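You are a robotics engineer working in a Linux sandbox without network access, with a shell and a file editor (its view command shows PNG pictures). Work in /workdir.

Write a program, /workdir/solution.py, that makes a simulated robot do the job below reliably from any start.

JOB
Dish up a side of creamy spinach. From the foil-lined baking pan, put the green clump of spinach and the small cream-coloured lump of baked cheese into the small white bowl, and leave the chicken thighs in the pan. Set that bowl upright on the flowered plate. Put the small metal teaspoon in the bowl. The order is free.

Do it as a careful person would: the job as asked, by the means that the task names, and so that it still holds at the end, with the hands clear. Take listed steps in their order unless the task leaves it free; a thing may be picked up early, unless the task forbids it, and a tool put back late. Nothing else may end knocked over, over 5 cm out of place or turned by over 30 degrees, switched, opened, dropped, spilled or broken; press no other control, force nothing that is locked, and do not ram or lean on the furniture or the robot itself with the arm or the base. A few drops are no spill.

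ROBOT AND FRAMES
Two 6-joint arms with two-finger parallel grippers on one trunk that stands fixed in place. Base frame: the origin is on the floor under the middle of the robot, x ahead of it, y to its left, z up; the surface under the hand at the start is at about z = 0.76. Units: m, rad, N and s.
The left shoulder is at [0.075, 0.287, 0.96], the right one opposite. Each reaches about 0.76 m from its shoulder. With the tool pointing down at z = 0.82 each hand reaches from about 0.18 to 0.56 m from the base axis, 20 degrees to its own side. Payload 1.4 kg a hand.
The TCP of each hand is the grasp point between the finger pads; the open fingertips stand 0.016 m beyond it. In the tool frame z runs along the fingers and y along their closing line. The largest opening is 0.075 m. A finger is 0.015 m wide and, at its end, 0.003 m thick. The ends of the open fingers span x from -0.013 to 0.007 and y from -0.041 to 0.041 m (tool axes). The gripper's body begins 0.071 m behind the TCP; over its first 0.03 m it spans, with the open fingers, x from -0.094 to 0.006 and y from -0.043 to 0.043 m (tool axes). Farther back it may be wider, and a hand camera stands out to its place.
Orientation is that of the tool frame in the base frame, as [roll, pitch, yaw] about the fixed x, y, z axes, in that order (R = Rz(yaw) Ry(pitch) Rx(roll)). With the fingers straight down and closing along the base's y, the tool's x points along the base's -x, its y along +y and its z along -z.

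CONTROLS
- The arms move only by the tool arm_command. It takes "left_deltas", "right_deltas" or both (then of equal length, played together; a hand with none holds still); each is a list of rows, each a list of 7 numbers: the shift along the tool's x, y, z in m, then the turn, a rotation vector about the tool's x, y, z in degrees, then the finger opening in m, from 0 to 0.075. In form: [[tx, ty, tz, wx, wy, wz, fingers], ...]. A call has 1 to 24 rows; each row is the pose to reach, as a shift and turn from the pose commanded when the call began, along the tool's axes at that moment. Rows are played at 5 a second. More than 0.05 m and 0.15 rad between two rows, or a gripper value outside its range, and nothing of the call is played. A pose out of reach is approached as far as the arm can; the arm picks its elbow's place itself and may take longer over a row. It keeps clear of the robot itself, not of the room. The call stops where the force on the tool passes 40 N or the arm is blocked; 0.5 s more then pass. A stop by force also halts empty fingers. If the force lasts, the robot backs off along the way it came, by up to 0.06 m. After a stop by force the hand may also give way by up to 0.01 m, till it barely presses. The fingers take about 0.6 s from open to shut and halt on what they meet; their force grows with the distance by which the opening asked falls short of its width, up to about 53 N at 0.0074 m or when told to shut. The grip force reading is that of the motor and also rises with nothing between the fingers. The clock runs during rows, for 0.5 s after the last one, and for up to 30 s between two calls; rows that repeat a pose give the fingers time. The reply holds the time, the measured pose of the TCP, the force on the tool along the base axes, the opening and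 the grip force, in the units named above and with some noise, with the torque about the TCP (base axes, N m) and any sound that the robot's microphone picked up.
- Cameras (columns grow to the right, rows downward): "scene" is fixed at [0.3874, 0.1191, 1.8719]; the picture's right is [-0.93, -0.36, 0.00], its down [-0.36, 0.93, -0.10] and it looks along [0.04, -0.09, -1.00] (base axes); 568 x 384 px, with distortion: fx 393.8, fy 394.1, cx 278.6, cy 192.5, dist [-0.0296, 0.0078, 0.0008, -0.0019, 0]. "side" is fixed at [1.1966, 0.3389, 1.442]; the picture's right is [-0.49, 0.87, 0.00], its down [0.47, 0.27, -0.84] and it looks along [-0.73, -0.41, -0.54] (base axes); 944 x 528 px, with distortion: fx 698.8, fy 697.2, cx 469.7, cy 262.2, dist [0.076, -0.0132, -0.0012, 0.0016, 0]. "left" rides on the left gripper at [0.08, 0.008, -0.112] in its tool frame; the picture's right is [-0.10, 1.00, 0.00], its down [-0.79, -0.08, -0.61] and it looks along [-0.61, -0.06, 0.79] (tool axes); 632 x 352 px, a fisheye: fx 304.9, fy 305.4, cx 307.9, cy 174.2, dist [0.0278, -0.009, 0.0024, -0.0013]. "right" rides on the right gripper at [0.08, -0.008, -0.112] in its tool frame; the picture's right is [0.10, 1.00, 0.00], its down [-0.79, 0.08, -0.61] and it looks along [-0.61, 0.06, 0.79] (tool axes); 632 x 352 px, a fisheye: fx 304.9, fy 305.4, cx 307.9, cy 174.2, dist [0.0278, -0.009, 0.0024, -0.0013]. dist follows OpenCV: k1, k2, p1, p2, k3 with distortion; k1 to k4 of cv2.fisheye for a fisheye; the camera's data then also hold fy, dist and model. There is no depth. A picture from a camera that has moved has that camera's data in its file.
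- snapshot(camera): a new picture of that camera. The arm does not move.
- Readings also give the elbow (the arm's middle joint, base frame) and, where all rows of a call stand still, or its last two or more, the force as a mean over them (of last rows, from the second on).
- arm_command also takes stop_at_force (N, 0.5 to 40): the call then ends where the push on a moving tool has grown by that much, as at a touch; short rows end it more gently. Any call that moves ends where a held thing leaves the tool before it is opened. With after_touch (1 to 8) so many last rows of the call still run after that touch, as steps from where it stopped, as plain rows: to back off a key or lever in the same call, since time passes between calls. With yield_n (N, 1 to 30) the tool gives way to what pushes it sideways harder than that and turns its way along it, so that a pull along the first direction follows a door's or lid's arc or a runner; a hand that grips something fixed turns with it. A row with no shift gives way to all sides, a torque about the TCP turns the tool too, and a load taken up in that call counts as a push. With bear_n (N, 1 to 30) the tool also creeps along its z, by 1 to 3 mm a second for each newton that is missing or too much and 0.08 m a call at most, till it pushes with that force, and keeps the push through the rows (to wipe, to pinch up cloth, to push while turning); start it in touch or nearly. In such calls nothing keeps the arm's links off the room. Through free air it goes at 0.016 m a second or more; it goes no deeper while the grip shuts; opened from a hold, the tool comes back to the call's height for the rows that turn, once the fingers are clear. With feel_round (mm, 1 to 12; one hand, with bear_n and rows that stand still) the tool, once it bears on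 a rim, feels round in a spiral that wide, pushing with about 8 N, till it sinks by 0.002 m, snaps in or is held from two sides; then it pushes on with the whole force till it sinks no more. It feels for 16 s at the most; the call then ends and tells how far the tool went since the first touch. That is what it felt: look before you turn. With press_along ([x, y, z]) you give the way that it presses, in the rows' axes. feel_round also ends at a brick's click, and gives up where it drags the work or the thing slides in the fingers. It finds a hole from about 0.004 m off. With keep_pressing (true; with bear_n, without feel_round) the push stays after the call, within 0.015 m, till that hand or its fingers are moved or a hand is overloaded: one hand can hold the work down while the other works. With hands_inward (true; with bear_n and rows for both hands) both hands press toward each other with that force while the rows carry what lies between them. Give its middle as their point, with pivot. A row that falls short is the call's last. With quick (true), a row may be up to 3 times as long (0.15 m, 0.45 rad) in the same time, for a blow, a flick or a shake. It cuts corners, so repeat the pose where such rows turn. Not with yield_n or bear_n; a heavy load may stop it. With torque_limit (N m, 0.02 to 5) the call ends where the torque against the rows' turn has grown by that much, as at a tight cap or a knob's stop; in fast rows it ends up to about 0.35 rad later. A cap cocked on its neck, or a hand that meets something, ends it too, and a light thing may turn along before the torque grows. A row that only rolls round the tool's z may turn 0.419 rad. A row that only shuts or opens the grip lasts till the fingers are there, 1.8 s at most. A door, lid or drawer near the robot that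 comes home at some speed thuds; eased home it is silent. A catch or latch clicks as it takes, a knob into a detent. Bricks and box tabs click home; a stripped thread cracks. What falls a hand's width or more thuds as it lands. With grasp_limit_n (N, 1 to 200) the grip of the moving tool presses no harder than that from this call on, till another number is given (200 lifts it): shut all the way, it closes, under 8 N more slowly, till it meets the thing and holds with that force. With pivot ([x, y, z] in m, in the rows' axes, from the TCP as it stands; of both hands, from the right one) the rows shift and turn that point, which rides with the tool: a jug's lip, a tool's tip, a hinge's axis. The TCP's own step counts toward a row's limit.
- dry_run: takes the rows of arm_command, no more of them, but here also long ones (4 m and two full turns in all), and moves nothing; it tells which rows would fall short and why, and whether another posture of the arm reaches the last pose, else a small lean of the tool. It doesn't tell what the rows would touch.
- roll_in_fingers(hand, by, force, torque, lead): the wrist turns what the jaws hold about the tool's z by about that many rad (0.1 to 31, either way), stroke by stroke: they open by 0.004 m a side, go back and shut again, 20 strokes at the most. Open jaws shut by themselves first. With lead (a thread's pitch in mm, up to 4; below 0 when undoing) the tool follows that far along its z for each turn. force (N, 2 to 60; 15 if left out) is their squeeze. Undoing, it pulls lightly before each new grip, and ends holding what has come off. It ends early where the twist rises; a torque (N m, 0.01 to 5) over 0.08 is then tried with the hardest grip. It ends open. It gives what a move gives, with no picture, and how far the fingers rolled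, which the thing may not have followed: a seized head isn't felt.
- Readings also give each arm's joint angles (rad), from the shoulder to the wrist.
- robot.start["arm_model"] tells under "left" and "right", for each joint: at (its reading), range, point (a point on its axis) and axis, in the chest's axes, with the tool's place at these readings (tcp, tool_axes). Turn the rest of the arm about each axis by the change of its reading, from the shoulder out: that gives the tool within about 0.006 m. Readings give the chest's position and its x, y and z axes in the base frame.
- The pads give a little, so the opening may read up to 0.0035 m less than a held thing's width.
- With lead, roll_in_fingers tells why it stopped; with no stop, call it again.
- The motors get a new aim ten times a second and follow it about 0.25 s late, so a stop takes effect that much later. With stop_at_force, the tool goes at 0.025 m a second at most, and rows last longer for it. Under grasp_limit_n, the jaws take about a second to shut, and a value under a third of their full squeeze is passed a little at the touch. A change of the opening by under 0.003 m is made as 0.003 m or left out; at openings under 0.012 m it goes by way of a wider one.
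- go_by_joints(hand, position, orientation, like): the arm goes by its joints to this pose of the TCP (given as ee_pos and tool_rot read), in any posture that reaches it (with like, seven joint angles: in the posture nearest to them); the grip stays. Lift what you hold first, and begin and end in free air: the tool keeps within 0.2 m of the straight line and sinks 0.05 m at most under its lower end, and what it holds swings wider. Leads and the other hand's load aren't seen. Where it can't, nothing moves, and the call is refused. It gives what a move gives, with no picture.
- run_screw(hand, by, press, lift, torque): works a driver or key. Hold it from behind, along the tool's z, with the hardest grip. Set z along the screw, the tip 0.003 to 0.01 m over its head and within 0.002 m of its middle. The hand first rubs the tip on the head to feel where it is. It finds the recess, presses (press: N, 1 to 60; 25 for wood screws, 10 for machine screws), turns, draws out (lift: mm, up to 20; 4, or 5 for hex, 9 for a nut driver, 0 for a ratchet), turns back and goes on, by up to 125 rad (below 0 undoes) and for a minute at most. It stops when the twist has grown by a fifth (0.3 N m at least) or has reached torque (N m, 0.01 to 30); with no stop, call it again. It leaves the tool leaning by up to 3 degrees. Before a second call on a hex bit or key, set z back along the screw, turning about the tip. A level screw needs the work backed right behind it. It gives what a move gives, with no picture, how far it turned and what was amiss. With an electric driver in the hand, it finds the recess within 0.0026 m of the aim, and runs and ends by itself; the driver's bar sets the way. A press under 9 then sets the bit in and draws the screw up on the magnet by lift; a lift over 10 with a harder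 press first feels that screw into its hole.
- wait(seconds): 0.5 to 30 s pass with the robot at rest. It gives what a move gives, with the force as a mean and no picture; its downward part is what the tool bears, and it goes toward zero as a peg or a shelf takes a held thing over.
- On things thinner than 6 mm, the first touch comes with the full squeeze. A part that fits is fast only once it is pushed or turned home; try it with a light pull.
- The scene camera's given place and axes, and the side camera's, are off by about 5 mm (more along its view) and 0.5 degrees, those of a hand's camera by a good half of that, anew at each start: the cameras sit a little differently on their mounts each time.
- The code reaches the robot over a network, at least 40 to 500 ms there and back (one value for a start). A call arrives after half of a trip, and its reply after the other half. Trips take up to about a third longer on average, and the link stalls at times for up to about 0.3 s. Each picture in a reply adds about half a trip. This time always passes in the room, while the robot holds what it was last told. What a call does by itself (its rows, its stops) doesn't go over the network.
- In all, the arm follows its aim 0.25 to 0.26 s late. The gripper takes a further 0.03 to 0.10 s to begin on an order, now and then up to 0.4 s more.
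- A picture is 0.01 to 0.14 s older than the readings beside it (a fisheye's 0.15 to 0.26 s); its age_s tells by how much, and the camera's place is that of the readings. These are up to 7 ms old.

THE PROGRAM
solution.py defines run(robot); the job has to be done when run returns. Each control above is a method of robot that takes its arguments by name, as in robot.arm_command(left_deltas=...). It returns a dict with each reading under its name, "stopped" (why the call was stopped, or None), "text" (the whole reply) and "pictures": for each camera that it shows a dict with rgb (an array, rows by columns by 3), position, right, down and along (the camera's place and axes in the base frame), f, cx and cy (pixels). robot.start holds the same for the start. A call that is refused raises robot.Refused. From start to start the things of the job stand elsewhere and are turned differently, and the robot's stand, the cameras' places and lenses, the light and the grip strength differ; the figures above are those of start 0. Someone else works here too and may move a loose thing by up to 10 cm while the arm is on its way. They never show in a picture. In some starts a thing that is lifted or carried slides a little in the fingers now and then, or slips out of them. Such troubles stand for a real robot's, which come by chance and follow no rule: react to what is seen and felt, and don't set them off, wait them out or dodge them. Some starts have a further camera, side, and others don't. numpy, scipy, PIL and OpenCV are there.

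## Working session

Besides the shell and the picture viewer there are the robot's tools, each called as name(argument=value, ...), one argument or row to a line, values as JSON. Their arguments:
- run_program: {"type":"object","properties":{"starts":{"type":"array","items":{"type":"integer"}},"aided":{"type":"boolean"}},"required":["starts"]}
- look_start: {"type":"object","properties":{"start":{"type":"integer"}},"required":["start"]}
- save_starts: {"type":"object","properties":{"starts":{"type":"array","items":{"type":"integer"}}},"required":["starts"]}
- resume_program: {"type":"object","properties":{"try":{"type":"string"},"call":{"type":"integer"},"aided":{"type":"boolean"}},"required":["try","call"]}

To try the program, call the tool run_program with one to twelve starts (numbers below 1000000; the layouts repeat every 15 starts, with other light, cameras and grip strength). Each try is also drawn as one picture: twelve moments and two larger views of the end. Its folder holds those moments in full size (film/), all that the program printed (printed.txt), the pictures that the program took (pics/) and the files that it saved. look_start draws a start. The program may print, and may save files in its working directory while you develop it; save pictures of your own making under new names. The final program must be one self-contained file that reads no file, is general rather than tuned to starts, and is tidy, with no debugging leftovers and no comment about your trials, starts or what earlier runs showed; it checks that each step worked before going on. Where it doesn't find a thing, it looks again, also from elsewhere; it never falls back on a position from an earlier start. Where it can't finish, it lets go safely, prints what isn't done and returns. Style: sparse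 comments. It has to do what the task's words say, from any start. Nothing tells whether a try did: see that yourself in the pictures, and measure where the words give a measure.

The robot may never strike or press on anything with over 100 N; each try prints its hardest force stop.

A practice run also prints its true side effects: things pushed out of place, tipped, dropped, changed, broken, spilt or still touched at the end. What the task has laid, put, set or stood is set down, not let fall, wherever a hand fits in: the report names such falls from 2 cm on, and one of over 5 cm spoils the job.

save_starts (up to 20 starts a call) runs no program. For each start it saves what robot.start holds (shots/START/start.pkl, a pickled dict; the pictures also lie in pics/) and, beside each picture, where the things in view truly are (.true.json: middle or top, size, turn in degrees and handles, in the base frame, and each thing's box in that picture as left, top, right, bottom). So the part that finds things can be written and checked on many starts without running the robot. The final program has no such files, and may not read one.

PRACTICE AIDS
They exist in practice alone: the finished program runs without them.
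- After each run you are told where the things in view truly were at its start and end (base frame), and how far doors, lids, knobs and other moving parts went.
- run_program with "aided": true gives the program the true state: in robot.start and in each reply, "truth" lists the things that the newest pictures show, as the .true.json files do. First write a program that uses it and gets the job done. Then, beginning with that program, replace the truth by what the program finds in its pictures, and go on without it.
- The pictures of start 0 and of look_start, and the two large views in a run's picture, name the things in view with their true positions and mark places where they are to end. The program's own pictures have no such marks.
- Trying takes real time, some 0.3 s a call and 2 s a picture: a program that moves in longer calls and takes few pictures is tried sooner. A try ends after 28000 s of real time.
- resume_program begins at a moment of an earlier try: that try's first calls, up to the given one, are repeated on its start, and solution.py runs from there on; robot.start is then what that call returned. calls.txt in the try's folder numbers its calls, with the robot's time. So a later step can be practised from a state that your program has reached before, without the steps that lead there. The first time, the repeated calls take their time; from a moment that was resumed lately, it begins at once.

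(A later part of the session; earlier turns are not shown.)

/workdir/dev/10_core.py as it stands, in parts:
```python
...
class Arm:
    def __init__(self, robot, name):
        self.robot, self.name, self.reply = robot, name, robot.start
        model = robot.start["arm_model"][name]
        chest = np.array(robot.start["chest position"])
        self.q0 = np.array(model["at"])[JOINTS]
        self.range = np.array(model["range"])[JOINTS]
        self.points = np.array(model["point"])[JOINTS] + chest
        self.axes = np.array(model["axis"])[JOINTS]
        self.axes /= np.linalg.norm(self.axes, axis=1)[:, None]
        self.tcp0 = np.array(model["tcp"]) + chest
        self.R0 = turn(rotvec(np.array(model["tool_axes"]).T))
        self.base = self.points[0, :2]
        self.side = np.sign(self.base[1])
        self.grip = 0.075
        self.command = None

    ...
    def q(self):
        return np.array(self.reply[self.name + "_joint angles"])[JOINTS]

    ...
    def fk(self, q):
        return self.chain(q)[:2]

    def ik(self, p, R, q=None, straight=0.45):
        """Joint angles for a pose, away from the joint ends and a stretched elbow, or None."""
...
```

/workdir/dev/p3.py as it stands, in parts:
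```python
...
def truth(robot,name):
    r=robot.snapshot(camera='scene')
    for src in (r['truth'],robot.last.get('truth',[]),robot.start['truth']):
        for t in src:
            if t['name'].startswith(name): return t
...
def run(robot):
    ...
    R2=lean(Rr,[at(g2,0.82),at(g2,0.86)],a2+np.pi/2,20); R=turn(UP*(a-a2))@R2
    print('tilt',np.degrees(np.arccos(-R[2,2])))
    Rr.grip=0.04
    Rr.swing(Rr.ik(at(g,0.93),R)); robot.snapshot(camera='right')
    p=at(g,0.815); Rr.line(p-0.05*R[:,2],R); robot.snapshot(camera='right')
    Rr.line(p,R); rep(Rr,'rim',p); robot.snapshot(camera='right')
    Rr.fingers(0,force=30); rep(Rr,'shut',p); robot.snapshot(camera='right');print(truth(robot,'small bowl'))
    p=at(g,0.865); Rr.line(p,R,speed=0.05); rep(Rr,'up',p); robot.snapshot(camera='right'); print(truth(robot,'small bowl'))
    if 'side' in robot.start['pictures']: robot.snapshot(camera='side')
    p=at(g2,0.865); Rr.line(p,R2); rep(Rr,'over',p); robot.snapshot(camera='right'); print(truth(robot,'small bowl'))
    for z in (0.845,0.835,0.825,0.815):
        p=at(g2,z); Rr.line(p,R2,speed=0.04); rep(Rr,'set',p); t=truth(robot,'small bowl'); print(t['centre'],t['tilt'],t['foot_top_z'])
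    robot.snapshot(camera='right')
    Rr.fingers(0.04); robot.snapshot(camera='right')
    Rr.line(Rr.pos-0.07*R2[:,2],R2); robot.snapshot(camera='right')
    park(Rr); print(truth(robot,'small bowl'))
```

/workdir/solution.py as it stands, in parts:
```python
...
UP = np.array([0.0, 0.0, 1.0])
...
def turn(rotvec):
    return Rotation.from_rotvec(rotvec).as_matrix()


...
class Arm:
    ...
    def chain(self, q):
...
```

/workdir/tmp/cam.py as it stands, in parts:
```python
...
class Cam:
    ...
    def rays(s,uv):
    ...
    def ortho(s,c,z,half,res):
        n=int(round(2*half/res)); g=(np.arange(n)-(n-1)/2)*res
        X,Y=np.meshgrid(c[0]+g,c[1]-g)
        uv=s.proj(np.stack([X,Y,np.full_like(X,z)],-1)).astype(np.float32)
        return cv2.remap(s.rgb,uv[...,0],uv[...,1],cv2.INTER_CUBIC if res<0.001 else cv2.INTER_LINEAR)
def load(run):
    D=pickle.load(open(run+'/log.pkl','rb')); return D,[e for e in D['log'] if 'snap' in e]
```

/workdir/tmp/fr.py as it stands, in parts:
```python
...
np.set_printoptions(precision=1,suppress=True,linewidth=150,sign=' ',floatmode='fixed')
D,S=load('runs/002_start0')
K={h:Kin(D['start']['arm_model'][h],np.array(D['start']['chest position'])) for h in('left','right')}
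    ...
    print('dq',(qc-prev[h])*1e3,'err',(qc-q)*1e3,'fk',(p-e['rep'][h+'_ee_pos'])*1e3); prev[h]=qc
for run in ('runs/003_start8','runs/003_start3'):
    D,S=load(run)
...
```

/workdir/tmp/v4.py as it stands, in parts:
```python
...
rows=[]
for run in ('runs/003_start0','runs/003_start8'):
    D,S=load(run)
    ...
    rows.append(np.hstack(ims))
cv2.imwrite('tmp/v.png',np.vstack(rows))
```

run_program(
  starts=[0],
  aided=true,
)

```text
start 0: the program ran to its end; ended at 156 s after 114 calls; force stops 0; side effects: flower plate was pushed out of place; picture: runs/005_start0/film.png
truly, at the start (base frame, m): lump of baked cheese with spinach middle [0.491, 0.197, 0.769]; small bowl middle [0.39, -0.05, 0.794], turned 90.0 degrees; spinach clump middle [0.556, 0.259, 0.772]; flowered plate middle [0.683, -0.128, 0.771], turned 10.0 degrees; teaspoon middle [0.41, -0.205, 0.767], turned 129.0 degrees; salt shaker middle [0.32, -0.35, 0.804], turned 90.0 degrees; pepper mill middle [0.41, -0.345, 0.85], turned 90.0 degrees; baked chicken thigh middle [0.5, 0.295, 0.776]; baked chicken thigh middle [0.582, 0.171, 0.776]; foil-lined baking pan middle [0.598, 0.201, 0.788], turned -10.0 degrees
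truly, at the end (base frame, m): lump of baked cheese with spinach middle [0.702, -0.118, 0.791]; small bowl middle [0.708, -0.131, 0.809], turned 65.0 degrees; spinach clump middle [0.715, -0.145, 0.789]; flowered plate middle [0.773, -0.145, 0.771], turned 3.0 degrees; teaspoon middle [0.733, -0.145, 0.816], turned 123.0 degrees; lid middle [0.36, 0.51, 0.821], turned 94.0 degrees; food box middle [0.36, 0.51, 0.791], turned 94.0 degrees; salt shaker middle [0.32, -0.35, 0.804], turned 90.0 degrees; pepper mill middle [0.41, -0.345, 0.85], turned 90.0 degrees; dinner plate middle [0.43, -0.55, 0.779], turned 90.0 degrees; dinner plate middle [0.43, -0.55, 0.772], turned 90.0 degrees; tumbler middle [0.54, -0.37, 0.806], turned 90.0 degrees; baked chicken thigh middle [0.5, 0.295, 0.776]; trivet middle [0.555, 0.685, 0.769], turned 90.0 degrees; tumbler middle [0.655, -0.36, 0.806], turned 90.0 degrees
.1  8.6] F [-5.1, 0.4, 3.2] w 0.0422 0.0
shut err [ 2.5 -0.5  7.9] F [-2.0, 0.5, 1.1] w 0.019 2.5
shut err [ 2.5 -0.5  7.8] F [-2.3, 0.5, 2.0] w 0.019 2.5
up err [-0.8 -0.1 -1.8] F [4.4, -0.9, 0.9] w 0.0156 3.3
over err [-1.9  1.1 -3.1] F [-1.4, -0.5, -0.6] w 0.0156 3.4
in err [-1.   0.5  0.4] F [1.5, -0.2, -0.8] w 0.0156 2.8
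{'name': 'spinach clump', 'centre': [0.406, -0.05, 0.778], 'corners': [[0.382, -0.061, 0.777], [0.397, -0.072, 0.773], [0.432, -0.034, 0.781], [0.399, -0.032, 0.776]], 'top_z': 0.792}
down err [-1.7  0.4  4.9] F [-2.9, -0.6, 1.7] w 0.035 0.1
shut err [-2.8 -0.5  4.9] F [-1.7, -0.2, 2.8] w 0.0054 31.9
up err [ 1.  -0.3 -0.8] F [1.6, 0.3, -0.2] w 0.0054 32.0
{'name': 'teaspoon', 'centre': [0.411, -0.206, 0.871], 'size': [0.14, 0.029, 0.014], 'yaw': 127.0, 'tilt': 11, 'foot_top_z': [0.861, 0.881], 'handles': [[0.423, -0.222, 0.871]]}
in err [-0.4 -0.3  5.1] F [0.8, 0.3, 2.5] w 0.0054 31.8
{'name': 'teaspoon', 'centre': [0.41, -0.073, 0.814], 'size': [0.14, 0.029, 0.014], 'yaw': 133.0, 'tilt': 32, 'foot_top_z': [0.772, 0.856], 'handles': [[0.422, -0.085, 0.823]]}
{'name': 'teaspoon', 'centre': [0.41, -0.072, 0.814], 'size': [0.14, 0.029, 0.014], 'yaw': 133.0, 'tilt': 30, 'foot_top_z': [0.774, 0.855], 'handles': [[0.422, -0.085, 0.823]]}
tilt 20.00000000000001
rim err [-2.4 -2.6 -2.6] F [-0.5, -0.6, -1.3] w 0.0394 0.1
shut err [-2.4 -1.4 -2. ] F [-0.8, -1.1, -0.3] w 0.0116 29.1
{'name': 'small bowl', 'centre': [0.394, -0.059, 0.796], 'size': [0.15, 0.148, 0.068], 'yaw': 80.0, 'tilt': 3, 'foot_top_z': [0.756, 0.835]}
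up err [-15.  -11.6 -14. ] F [-0.4, -0.6, -3.3] w 0.0116 29.0
{'name': 'small bowl', 'centre': [0.38, -0.071, 0.828], 'size': [0.15, 0.148, 0.068], 'yaw': 80.0, 'tilt': 1, 'foot_top_z': [0.791, 0.864]}
over err [-16.6  -8.4 -22.4] F [0.1, 0.3, -3.6] w 0.0109 26.5
{'name': 'small bowl', 'centre': [0.669, -0.14, 0.826], 'size': [0.15, 0.148, 0.068], 'yaw': 65.0, 'tilt': 6, 'foot_top_z': [0.784, 0.868]}
set err [ -9.1  -4.8 -12.7] F [-4.9, -1.3, -2.0] w 0.0109 27.3
[0.677, -0.136, 0.82] 8 [0.773, 0.866]
set err [-4.2 -3.2 -4.4] F [10.2, 1.4, 0.5] w 0.0109 27.2
[0.682, -0.134, 0.82] 10 [0.77, 0.869]
set err [ 1.8 -1.9  3. ] F [-5.6, -1.4, -2.6] w 0.0109 26.9
[0.689, -0.132, 0.82] 11 [0.767, 0.873]
set err [ 7.6 -0.1 10.2] F [7.1, 0.9, 2.9] w 0.0109 26.7
[0.695, -0.13, 0.82] 13 [0.764, 0.876]
{'name': 'small bowl', 'centre': [0.708, -0.131, 0.809], 'size': [0.15, 0.148, 0.068], 'yaw': 65.0, 'tilt': 18, 'foot_top_z': [0.749, 0.868]}
```

```bash
cd /workdir; head -c 2200 runs/005_start0/printed.txt | cut -c1-150; cat > tmp/moves.py <<'E'
import pickle,sys,numpy as np
D=pickle.load(open(sys.argv[1]+'/log.pkl','rb')); prev={}
for i,e in enumerate(D['log']):
    for t in e['rep'].get('truth',[]):
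        n=t['name']
        if any(k in n for k in sys.argv[2].split(',')) :
            c=np.array(t['centre'])
            if n not in prev or np.linalg.norm(c-prev[n])>0.002:
                print(i,e['call'],e['tag'],e['last']['clock'],n[:12],c,t.get('yaw'),t.get('tilt'),'L',e['last']['left_ee_pos'],'R',e['last']['right_ee_pos']); prev[n]=c
E
echo; python3 tmp/moves.py runs/005_start0 flowered
```

```text
hover err [1.2 1.2 0.8] F [2.0, -0.3, 1.2] w 0.0551 0.1
z err [1.  0.5 0.5] F [3.1, -1.3, 1.3] w 0.0551 0.0
z err [-1.1  0.4  1.4] F [-6.1, 1.1, -0.1] w 0.0551 0.0
z err [-0.3 -0.7  0.4] F [-2.3, 0.3, -0.8] w 0.0551 0.0
down err [-0.2  0.5  5.9] F [0.0, -1.4, 2.2] w 0.0547 0.1
shut err [1.6 0.  5.9] F [0.6, -1.1, 3.1] w 0.017 2.2
shut err [1.6 0.  5.9] F [2.4, -1.2, 1.6] w 0.0122 3.4
up err [-1.   0.3 -0.9] F [0.0, -0.2, -1.4] w 0.0122 2.9
over err [-1.   0.2 -2.1] F [-4.2, 5.7, -1.4] w 0.0122 2.5
in err [-2.4  0.7 -0.6] F [-3.1, 4.2, -0.9] w 0.0122 2.5
{'name': 'lump of baked cheese with spinach', 'centre': [0.383, -0.038, 0.775], 'corners': [[0.358, -0.054, 0.774], [0.385, -0.056, 0.77], [0.401, -0.
hover err [ 0.3  0.1 -1. ] F [-0.6, 0.7, -0.6] w 0.0422 0.0
z err [-3.2  0.1 -3.8] F [-4.7, 2.0, -2.3] w 0.0422 0.1
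z err [-1.4 -0.7  1.8] F [-6.6, 0.8, -1.3] w 0.0422 0.1
z err [-0.9  0.1  0.9] F [0.3, -0.5, -0.5] w 0.0422 0.1
down err [-1.2 -0.1  8.6] F [-5.1, 0.4, 3.2] w 0.0422 0.0
shut err [ 2.5 -0.5  7.9] F [-2.0, 0.5, 1.1] w 0.019 2.5
shut err [ 2.5 -0.5  7.8] F [-2.3, 0.5, 2.0] w 0.019 2.5
up err [-0.8 -0.1 -1.8] F [4.4, -0.9, 0.9] w 0.0156 3.3
over err [-1.9  1.1 -3.1] F [-1.4, -0.5, -0.6] w 0.0156 3.4
in err [-1.   0.5  0.4] F [1.5, -0.2, -0.8] w 0.0156 2.8
{'name': 'spinach clump', 'centre': [0.406, -0.05, 0.778], 'corners': [[0.382, -0.061, 0.777], [0.397, -0.072, 0.773], [0.432, -0.034, 0.781], [0.399,
down err [-1.7  0.4  4.9] F [-2.9, -0.6, 1.7] w 0.035 0.1
shut err [-2.8 -0.5  4.9] F [-1.7, -0.2, 2.8] w 0.0054 31.9
up err [ 1.  -0.3 -0.8] F [1.6, 0.3, -0.2] w 0.0054 32.0
{'name': 'teaspoon', 'centre': [0.411, -0.206, 0.871], 'size': [0.14, 0.029, 0.014], 'yaw': 127.0, 'tilt': 11, 'foot_top_z': [0.861, 0.881], 'handles'
in err [-0.4 -0.3  5.1] F [0.8, 0.3, 2.5] w 0.0054 31.8
{'name': 'teaspoon', 'centre': [0.41, -0.073, 0.814], 'size': [0.14, 0.029, 0.014], 'yaw': 133.0, 'tilt': 32, 'foot_top_z': [0.772, 0.856], 'handles':
{'name': 'teaspoon', 'centre': [0.41, -0.072, 0.814], 'size': [0.14, 0.029, 0.014], 'yaw': 13

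0 go_by_joints  0.9 flowered pla [ 0.683 -0.128  0.771] 10.0 0 L [0.259, 0.0886, 1.0196] R [0.2566, -0.0943, 1.0197]
96 arm_command bowl 136.6 flowered pla [ 0.773 -0.145  0.771] 3.0 0 L [0.2862, 0.4722, 1.0183] R [0.6009, -0.1545, 0.8426]
```

View /workdir/runs/005_start0/film.png

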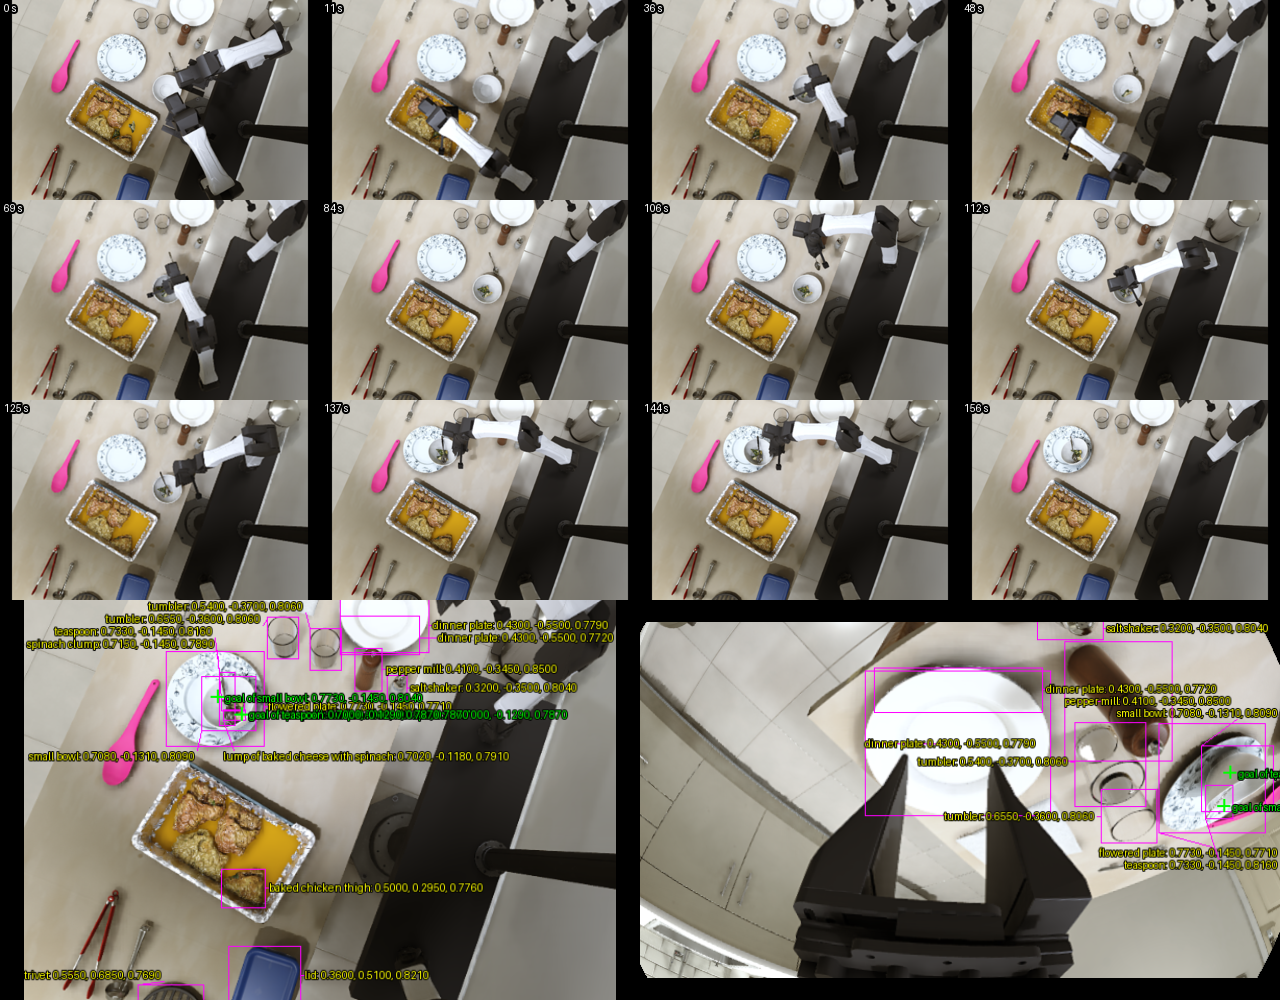

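```bash
cd /workdir; cat > tmp/kp.py <<'E'
import sys; sys.path.insert(0,'tmp')
from cam import *; from kin import *
np.set_printoptions(precision=2,suppress=True,linewidth=150)
for run in ('runs/002_start0','runs/003_start0','runs/003_start3'):
    D,S=load(run)
    K={h:Kin(D['start']['arm_model'][h],np.array(D['start']['chest position'])) for h in('left','right')}
    E=[];T=[]
    for e in D['log'][:-4]:
        if 'cmd' not in e: continue
        h=e['h'];q=np.array(e['rep'][h+'_joint angles'])[J]
        qc,_=K[h].ik(e['cmd'][0],e['cmd'][1],q)
        p,R,P,A=K[h].fk(q,True)
        tau=np.cross(A,p-P)@e['rep'][h+'_force']+A@e['rep'][h+'_torque']
        E.append(qc-q);T.append(-tau)
    E=np.array(E);T=np.array(T)
    print([ (np.polyfit(E[:,i],T[:,i],1)[0].round(1),np.corrcoef(E[:,i],T[:,i])[0,1].round(2)) for i in range(6)],np.percentile(np.abs(E),80,axis=0)*1e3)
D=pickle.load(open('runs/005_start0/log.pkl','rb'))
S=[e for e in D['log'] if e['call']=='snapshot' and e['kw']['camera']!='scene']
print([(i,e['tag']) for i,e in enumerate(S)])
ims=[]
for i in (3,4,5,7,10,14,15,16,17,21,24,26,28,30,34,37):
    e=S[i]; im=e['rep']['pictures'][e['kw']['camera']]['rgb'][0:280,130:490,::-1].copy(); cv2.putText(im,str(i),(5,25),0,0.9,(0,0,255),2); ims.append(im)
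cv2.imwrite('tmp/v.png',np.vstack([np.hstack(ims[i:i+4]) for i in range(0,16,4)]))
E
python3 tmp/kp.py | sed 's/np.float64//g'
```

```text
[((46.1), (0.43)), ((-2.3), (-0.04)), ((107.8), (0.72)), ((-40.9), (-0.29)), ((3.3), (0.12)), ((10.5), (0.29))] [ 4.19 13.96  9.08  8.31  7.01  5.74]
[((12.6), (0.14)), ((-2.4), (-0.05)), ((81.8), (0.68)), ((-72.4), (-0.49)), ((0.2), (0.01)), ((-0.1), (-0.0))] [ 3.89 14.65 13.41  8.91  8.04  6.31]
[((-16.8), (-0.21)), ((-1.9), (-0.03)), ((70.6), (0.69)), ((-52.9), (-0.5)), ((8.3), (0.43)), ((0.8), (0.04))] [ 4.28 14.74 14.21  8.57  7.78  6.58]
[(0, 'lump'), (1, 'lump'), (2, 'lump'), (3, 'lump'), (4, 'lump'), (5, 'lump'), (6, 'lump'), (7, 'lump'), (8, 'lump'), (9, 'lump'), (10, 'lump'), (11, 'spinach'), (12, 'spinach'), (13, 'spinach'), (14, 'spinach'), (15, 'spinach'), (16, 'spinach'), (17, 'spinach'), (18, 'spinach'), (19, 'spinach'), (20, 'spinach'), (21, 'spinach'), (22, 'spoon'), (23, 'spoon'), (24, 'spoon'), (25, 'spoon'), (26, 'spoon'), (27, 'spoon'), (28, 'spoon'), (29, 'spoon'), (30, 'spoon'), (31, 'bowl'), (32, 'bowl'), (33, 'bowl'), (34, 'bowl'), (35, 'bowl'), (36, 'bowl'), (37, 'bowl'), (38, 'bowl'), (39, 'bowl'), (40, 'bowl')]
```

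View /workdir/tmp/v.png

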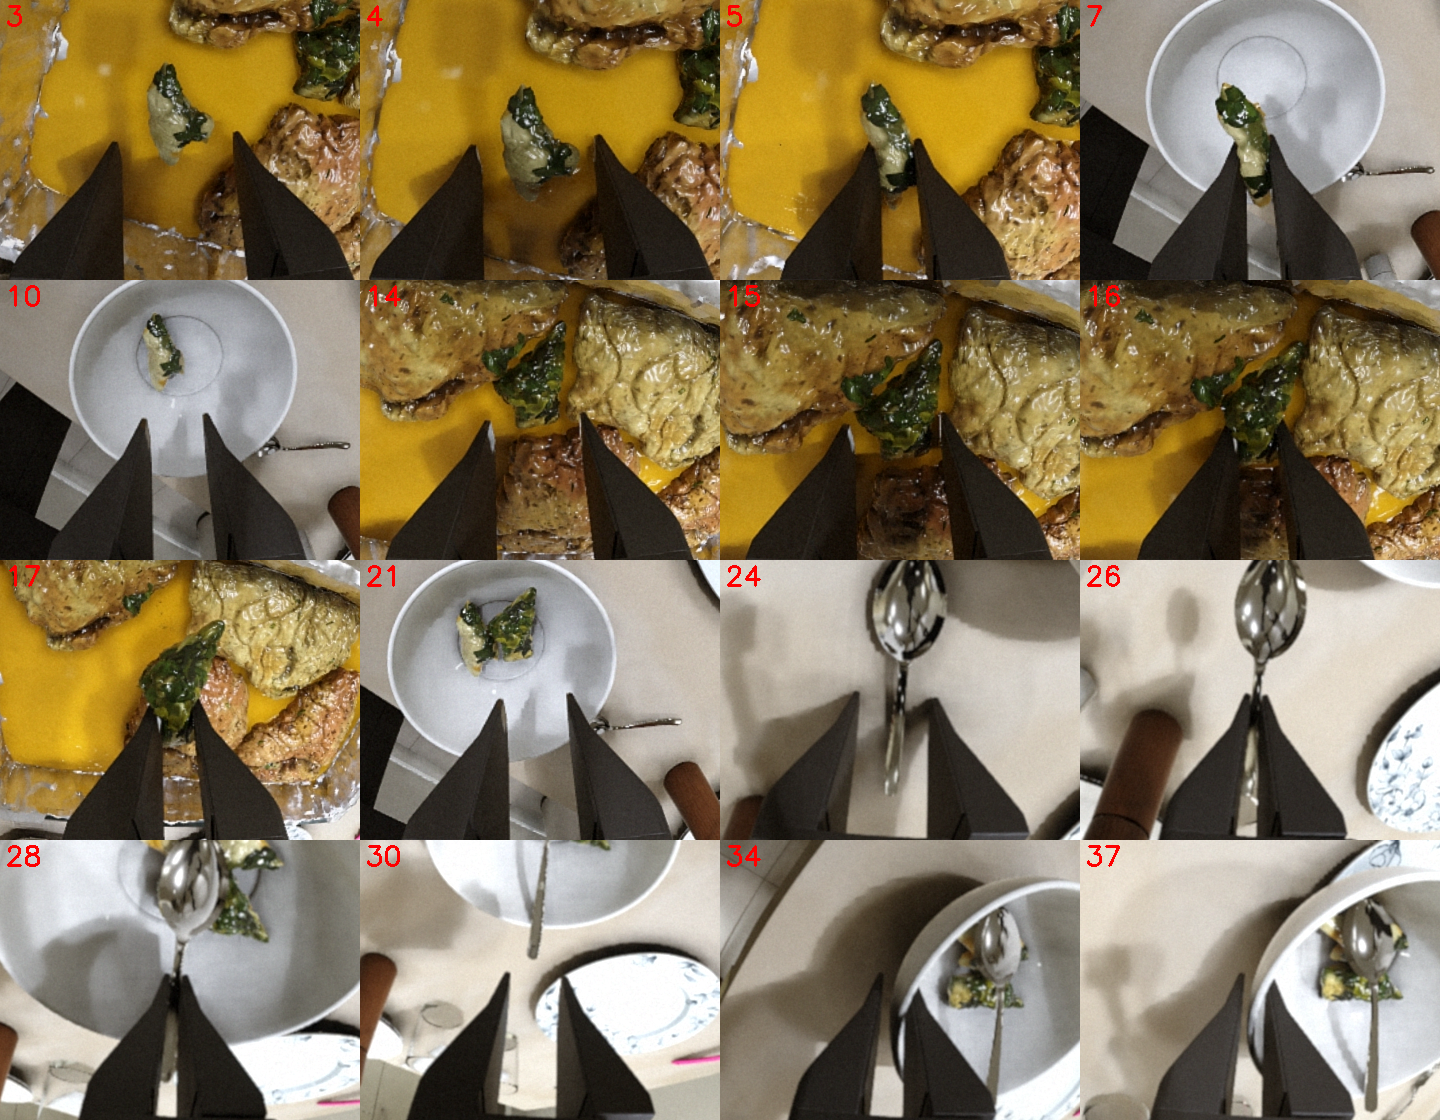

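```bash
cd /workdir; cat > tmp/kp2.py <<'E'
import sys,pickle; sys.path.insert(0,'.')
from solution import *
D=pickle.load(open('runs/005_start0/log.pkl','rb'))
class R: start=D['start']
a=Arm(R,'right'); cmd=None
for i,e in enumerate(D['log']):
    if e['call']=='go_by_joints' and e['kw']['hand']=='right':
        cmd=(np.array(e['kw']['position']),Rotation.from_euler('xyz',e['kw']['orientation']).as_matrix())
    if e['call']=='arm_command' and 'right_deltas' in e['kw']:
        r=np.array(e['kw']['right_deltas'][-1]); cmd=(cmd[0]+cmd[1]@r[:3],cmd[1]@turn(np.radians(r[3:6])))
        a.reply=e['rep']; q=a.q; qc=a.ik(*cmd,q,straight=0.1)
        if e['tag']=='bowl':
            p,Rm,P,A=a.chain(q); b=[t for t in e['rep']['truth'] if 'bowl' in t['name']][0]
            tau=np.cross(A,np.array(b['centre'])-P)@UP
            print(i,np.round((qc-q)*1e3,1),np.round(tau,3),e['rep']['right_force'],e['rep']['right_torque'])
E
python3 tmp/kp2.py
```

```text
83 [-4.8  2.8 -6.3  2.7 -4.8 -0.8] [ 0.    -0.388 -0.386 -0.143 -0.057  0.015] [-0.7, 0.3, -2.0] [0.0, 0.0, 0.01]
85 [-2.2 -7.7  2.4 -4.1 -5.9 -2.7] [ 0.    -0.387 -0.369 -0.157 -0.062  0.015] [-0.1, -0.2, -0.4] [-0.03, 0.0, -0.03]
87 [ 2.2 -1.4 -5.  -4.3 -2.8 -0.8] [ 0.    -0.388 -0.323 -0.143 -0.06   0.015] [-0.5, -0.6, -1.3] [0.0, -0.05, 0.03]
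89 [ 2.2 -1.4 -5.  -0.3  4.2  2.2] [ 0.    -0.388 -0.324 -0.143 -0.051  0.011] [-0.8, -1.1, -0.3] [-0.03, 0.09, 0.02]
92 [  2.2 -17.6 -15.5 -49.6 -12.8   2.2] [ 0.    -0.37  -0.335 -0.124 -0.048  0.009] [-0.4, -0.6, -3.3] [-0.13, 0.24, 0.02]
96 [  3.3 -27.4  -9.2 -56.8 -16.8   4.7] [ 0.    -0.608 -0.378 -0.127 -0.046  0.011] [0.1, 0.3, -3.6] [-0.13, 0.31, 0.03]
99 [  2.3 -16.2  -1.4 -32.7  -9.8   2.7] [ 0.    -0.617 -0.387 -0.137 -0.047  0.012] [-4.9, -1.3, -2.0] [-0.01, 0.15, 0.03]
101 [  2.3  -3.5  -2.8 -16.8  -7.9   0.6] [ 0.    -0.622 -0.394 -0.144 -0.047  0.013] [10.2, 1.4, 0.5] [-0.1, 0.18, -0.03]
103 [ 3.3  5.6  1.4  1.7 -2.8 -0.3] [ 0.    -0.629 -0.401 -0.152 -0.048  0.015] [-5.6, -1.4, -2.6] [-0.07, 0.0, 0.05]
105 [ 2.3 13.9  4.9 18.   1.2 -0.3] [ 0.    -0.635 -0.407 -0.158 -0.048  0.015] [7.1, 0.9, 2.9] [-0.1, 0.01, -0.08]
108 [ 3.3 13.8  6.9 41.   3.2 -0.3] [ 0.    -0.645 -0.416 -0.167 -0.048  0.017] [0.1, -0.1, 0.5] [-0.13, 0.06, 0.05]
110 [-1.3 -0.  -1.   0.9  0.9  3.4] [ 0.    -0.648 -0.433 -0.181 -0.047  0.012] [2.7, 1.0, 0.5] [0.03, 0.04, 0.03]
112 [-2. -3.  2. -1. -1. -2.] [ 0.    -0.395 -0.368 -0.119 -0.521  0.073] [-0.1, -0.3, -0.2] [0.01, 0.0, -0.02]
```

```bash
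cd /workdir; cat > tmp/fing.py <<'E'
import sys; sys.path.insert(0,'tmp')
from cam import *
np.set_printoptions(precision=1,suppress=True,linewidth=150)
for h in ('left','right'):
    M=[];O=[]
    for s in range(20):
        st=pickle.load(open(f'shots/{s}/start.pkl','rb'))
        im=st['pictures'][h]['rgb'].astype(np.float32).max(2); im=cv2.resize(im,None,fx=4,fy=4,interpolation=cv2.INTER_CUBIC)
        M.append(im<0.5*np.median(im[200:500,700:1800])+15)
        C=Cam(st['pictures'][h]); R=Rot.from_euler('xyz',st[h+'_tool_rot']).as_matrix(); p=np.array(st[h+'_ee_pos'])
        O.append(np.r_[(C.pos-p)@R*1e3,np.degrees(Rot.from_matrix(R.T@C.R).as_rotvec()),C.c,C.f])
    O=np.array(O); print(h,O.mean(0),O.std(0))
    o=O[:,:3].mean(0)/1e3; Rc=Rot.from_rotvec(np.radians(O[:,3:6].mean(0))).as_matrix()
    m=np.mean(M,0)>0.5
    for s,(a,b) in ((-1,(140,300)),(1,(320,490))):
        sub=m[110*4:240*4,a*4:b*4]; n,lab=cv2.connectedComponents(np.uint8(sub)); k=np.bincount(lab[lab>0]).argmax(); sub=lab==k
        top=np.nonzero(sub.any(1))[0][0]
        for dv in (0,2,6,12,20,30,45,60,80):
            r=top+dv*4; xs=np.nonzero(sub[r])[0]; e=[xs[0]-0.5,xs[-1]+0.5]
            if s>0:e=e[::-1]
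            uv=np.array([[(x+0.5)/4-0.5+a,(r+0.5)/4-0.5+110] for x in e]); d=C.rays(uv)@Rc.T
            out=o+d[0]*(0.006-o[0])/d[0,0]; inn=o+d[1]*(s*0.0375-o[1])/d[1,1]
            print(s,dv,'outer',out*1e3,'inner',inn*1e3)
E
python3 tmp/fing.py
```

```text
left [  80.1    7.9 -110.6  -28.4  -31.4   91.8  307.9  174.2  304.9  305.4] [0.4 0.2 0.3 0.1 0.1 0.1 0.  0.  0.  0. ]
-1 0 outer [  6.  -41.5  15.8] inner [ 11.3 -37.5   6.7]
-1 2 outer [  6.  -41.8  13.9] inner [  6.5 -37.5  12.4]
-1 6 outer [  6.  -42.4  10.4] inner [  2.6 -37.5  14.7]
-1 12 outer [  6.  -43.1   5.4] inner [  0.4 -37.5  12.7]
-1 20 outer [  6.  -44.1  -0.9] inner [ -3.5 -37.5  11.2]
-1 30 outer [  6.  -45.4  -8.2] inner [ -7.2 -37.5   7.9]
-1 45 outer [  6.  -49.1 -18. ] inner [-12.4 -37.5   2.4]
-1 60 outer [  6. -53. -27.] inner [-16.9 -37.5  -3.7]
-1 80 outer [  6.  -57.3 -37.9] inner [-22.8 -37.5 -11.6]
1 0 outer [ 6.  39.5 13.4] inner [ 6.5 37.5 12.8]
1 2 outer [ 6.  39.8 11.5] inner [ 2.7 37.5 17.4]
1 6 outer [ 6.  42.4  7.5] inner [-2.2 37.5 21.6]
1 12 outer [ 6.  43.1  2.2] inner [-2.9 37.5 17. ]
1 20 outer [ 6.  44.6 -4.4] inner [-7.1 37.5 16. ]
1 30 outer [  6.   45.9 -12. ] inner [-11.6  37.5  13.7]
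1 45 outer [  6.   52.5 -22.8] inner [-14.3  37.5   4.7]
1 60 outer [  6.   54.5 -32. ] inner [-20.6  37.5   0.7]
1 80 outer [  6.   58.  -43.1] inner [-24.1  37.5  -9.9]
right [  80.    -7.9 -111.3  -30.6  -27.7   81.1  307.9  174.2  304.9  305.4] [0.5 0.4 0.2 0.1 0.1 0.1 0.  0.  0.  0. ]
-1 0 outer [  6.  -40.2  15.6] inner [ 11.7 -37.5   5.8]
-1 2 outer [  6.  -41.   13.6] inner [  9.5 -37.5   8. ]
-1 6 outer [  6.  -41.7   9.7] inner [  4.  -37.5  13.6]
-1 12 outer [  6.  -42.7   4.2] inner [  1.  -37.5  13. ]
-1 20 outer [  6.  -44.1  -2.6] inner [ -3.8 -37.5  13.2]
-1 30 outer [  6.  -45.5 -10.4] inner [ -7.5 -37.5   9.8]
-1 45 outer [  6.  -50.2 -21.3] inner [-12.1 -37.5   3.7]
-1 60 outer [  6.  -54.3 -30.9] inner [-16.4 -37.5  -2.5]
-1 80 outer [  6.  -59.1 -42.4] inner [-21.5 -37.5 -11. ]
1 0 outer [ 6.  38.7 14. ] inner [ 7.4 37.5 11.5]
1 2 outer [ 6.  40.4 12.5] inner [ 3.2 37.5 16.3]
1 6 outer [ 6. 41.  9.] inner [ 0.6 37.5 16.6]
1 12 outer [ 6. 42.  4.] inner [-2.7 37.5 16. ]
1 20 outer [ 6.  43.9 -2.1] inner [-6.5 37.5 14.1]
1 30 outer [ 6.  75.3 -5.5] inner [-10.   37.5  10.3]
1 45 outer [  6.   67.9 -17.3] inner [-15.   37.5   4.3]
1 60 outer [  6.   56.6 -27.8] inner [-19.9  37.5  -1.7]
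1 80 outer [  6.   57.4 -38.9] inner [-25.9  37.5  -9.8]
```

```bash
cd /workdir; cat > tmp/col.py <<'E'
import sys,json; sys.path.insert(0,'tmp')
from cam import *
np.set_printoptions(precision=2,suppress=True,linewidth=190,floatmode='fixed',sign=' ')
def feat(C,xy,z,half):
    im=C.ortho(xy,z,half,0.001).reshape(-1,3).astype(float)+4; m=np.median(im,0)
    return np.array([np.log(m[0]),np.median(np.log(im[:,1]/im[:,0])),np.median(np.log(im[:,2]/im[:,0]))])
def row(C,T,tab):
    sp=np.array(T['spinach clump']['centre'][:2]); o=sp-[0.556,0.259]
    t=feat(C,o+tab,0.76,0.02)
    return ' '.join(f'{n}{feat(C,o+p,z,h)-(t if n!="tab" else 0)}' for n,p,z,h in (('tab',tab,0.76,0.02),('sau',[0.46,0.16],0.768,0.01),('spi',[0.554,0.257],0.78,0.007),('che',[0.484,0.193],0.773,0.004),('thC',[0.64,0.27],0.79,0.02),('thA',[0.5,0.30],0.79,0.015)))
ims=[]
for s in range(20):
    st=pickle.load(open(f'shots/{s}/start.pkl','rb')); T={t['name']:t for t in json.load(open(f'shots/{s}/pics/000_scene.true.json'))['things']}
    C=Cam(st['pictures']['scene'])
    if s%2==0: print(s,row(C,T,[0.52,-0.22]))
    ims.append(C.ortho(np.array(T['spinach clump']['centre'])+[-0.03,-0.03,0],0.775,0.09,0.00075)[...,::-1])
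cv2.imwrite('tmp/v.png',np.vstack([np.hstack(ims[i:i+5]) for i in (0,5,10,15)]))
for run in ('runs/003_start0','runs/003_start3','runs/003_start8'):
    D,S=load(run); T={t['name']:t for t in D['start']['truth']}
    for i in (0,1,14):
        C=Cam(S[i]['snap']['pictures']['left']); print(run[-6:],i,row(C,T,[0.36,0.16]))
E
python3 tmp/col.py
```

```text
0 tab[ 5.32 -0.04 -0.10] sau[-0.02 -0.22 -1.93] spi[-1.39 -0.01 -1.15] che[-0.19 -0.20 -1.40] thC[-0.19 -0.08 -0.48] thA[-0.47 -0.20 -0.75]
2 tab[ 5.37 -0.04 -0.11] sau[ 0.04 -0.23 -1.93] spi[-1.07 -0.00 -0.63] che[-0.58  0.05 -0.16] thC[-0.18 -0.09 -0.48] thA[-0.38 -0.16 -0.66]
4 tab[ 5.30 -0.01 -0.10] sau[ 0.04 -0.21 -1.92] spi[-1.05 -0.09 -0.71] che[-0.26 -0.05 -0.37] thC[-0.11 -0.08 -0.42] thA[-0.24 -0.14 -0.57]
6 tab[ 5.33 -0.04 -0.11] sau[-0.04 -0.22 -1.78] spi[-1.08 -0.05 -0.51] che[-0.53 -0.05 -0.56] thC[-0.23 -0.08 -0.45] thA[-0.33 -0.14 -0.54]
8 tab[ 5.21 -0.07 -0.17] sau[ 0.01 -0.24 -2.00] spi[-1.11 -0.03 -0.51] che[-0.42 -0.01 -0.37] thC[-0.17 -0.10 -0.54] thA[-0.33 -0.18 -0.70]
10 tab[ 5.15 -0.01 -0.05] sau[-0.02 -0.24 -1.93] spi[-1.24 -0.13 -0.82] che[-0.34 -0.06 -0.45] thC[-0.23 -0.10 -0.55] thA[-0.37 -0.18 -0.81]
12 tab[ 5.25 -0.06 -0.20] sau[ 0.00 -0.25 -1.94] spi[-1.04 -0.00 -0.57] che[-0.26  0.01 -0.20] thC[-0.25 -0.10 -0.59] thA[-0.43 -0.19 -0.78]
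14 tab[ 5.31 -0.05 -0.12] sau[-0.03 -0.19 -1.11] spi[-1.01  0.01 -0.36] che[-0.26  0.03 -0.06] thC[-0.41 -0.11 -0.56] thA[-0.63 -0.21 -0.65]
16 tab[ 5.17 -0.06 -0.15] sau[ 0.03 -0.23 -1.96] spi[-0.95 -0.02 -0.55] che[-0.40 -0.00 -0.37] thC[-0.14 -0.10 -0.53] thA[-0.29 -0.20 -0.77]
18 tab[ 5.24  0.05  0.01] sau[ 0.02 -0.21 -1.83] spi[-0.12 -0.00 -0.06] che[-0.73  0.05 -0.15] thC[-0.25 -0.07 -0.41] thA[-0.39 -0.12 -0.52]
start0 0 tab[ 4.86 -0.09 -0.23] sau[ 0.54 -0.16 -1.72] spi[-0.37 -0.04 -0.67] che[ 0.00 -0.00 -0.42] thC[ 0.40 -0.03 -0.33] thA[ 0.25 -0.10 -0.57]
start0 1 tab[ 4.91 -0.07 -0.19] sau[ 0.13 -0.24 -1.46] spi[-0.55  0.03 -0.69] che[-0.04 -0.01 -0.34] thC[ 0.27 -0.06 -0.41] thA[ 0.09 -0.13 -0.68]
start0 14 tab[ 1.39  0.00  0.00] sau[ 0.00  0.00  0.00] spi[ 3.00 -0.02 -0.83] che[ 0.00  0.00  0.00] thC[ 3.81 -0.11 -0.54] thA[ 0.00  0.00  0.00]
start3 0 tab[ 4.63 -0.08 -0.24] sau[ 0.64 -0.16 -1.66] spi[ 0.10 -0.14 -0.97] che[ 0.30  0.02 -0.27] thC[ 0.49 -0.03 -0.29] thA[ 0.39 -0.09 -0.49]
start3 1 tab[ 4.83 -0.05 -0.16] sau[ 0.15 -0.25 -1.58] spi[-0.52  0.01 -0.68] che[ 0.11 -0.14 -0.94] thC[ 0.30 -0.06 -0.41] thA[ 0.11 -0.13 -0.61]
start3 14 tab[ 1.39  0.00  0.00] sau[ 0.00  0.00  0.00] spi[ 2.85 -0.01 -0.65] che[ 0.00  0.00  0.00] thC[ 3.79 -0.10 -0.50] thA[ 0.00  0.00  0.00]
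start8 0 tab[ 4.96 -0.13 -0.31] sau[ 0.43 -0.18 -1.76] spi[-0.49 -0.24 -0.86] che[ 0.27 -0.20 -1.52] thC[ 0.16 -0.05 -0.37] thA[-0.06 -0.16 -0.52]
start8 1 tab[ 4.93 -0.12 -0.30] sau[-1.00 -0.21 -0.89] spi[-0.88  0.01 -0.83] che[-0.09 -0.09 -0.69] thC[ 0.21 -0.05 -0.39] thA[-0.04 -0.21 -0.78]
start8 14 tab[ 1.39  0.00  0.00] sau[ 3.77 -0.32 -1.91] spi[ 3.60 -0.40 -2.19] che[ 3.88 -0.33 -2.12] thC[ 3.76 -0.18 -0.74] thA[ 0.00  0.00  0.00]
```

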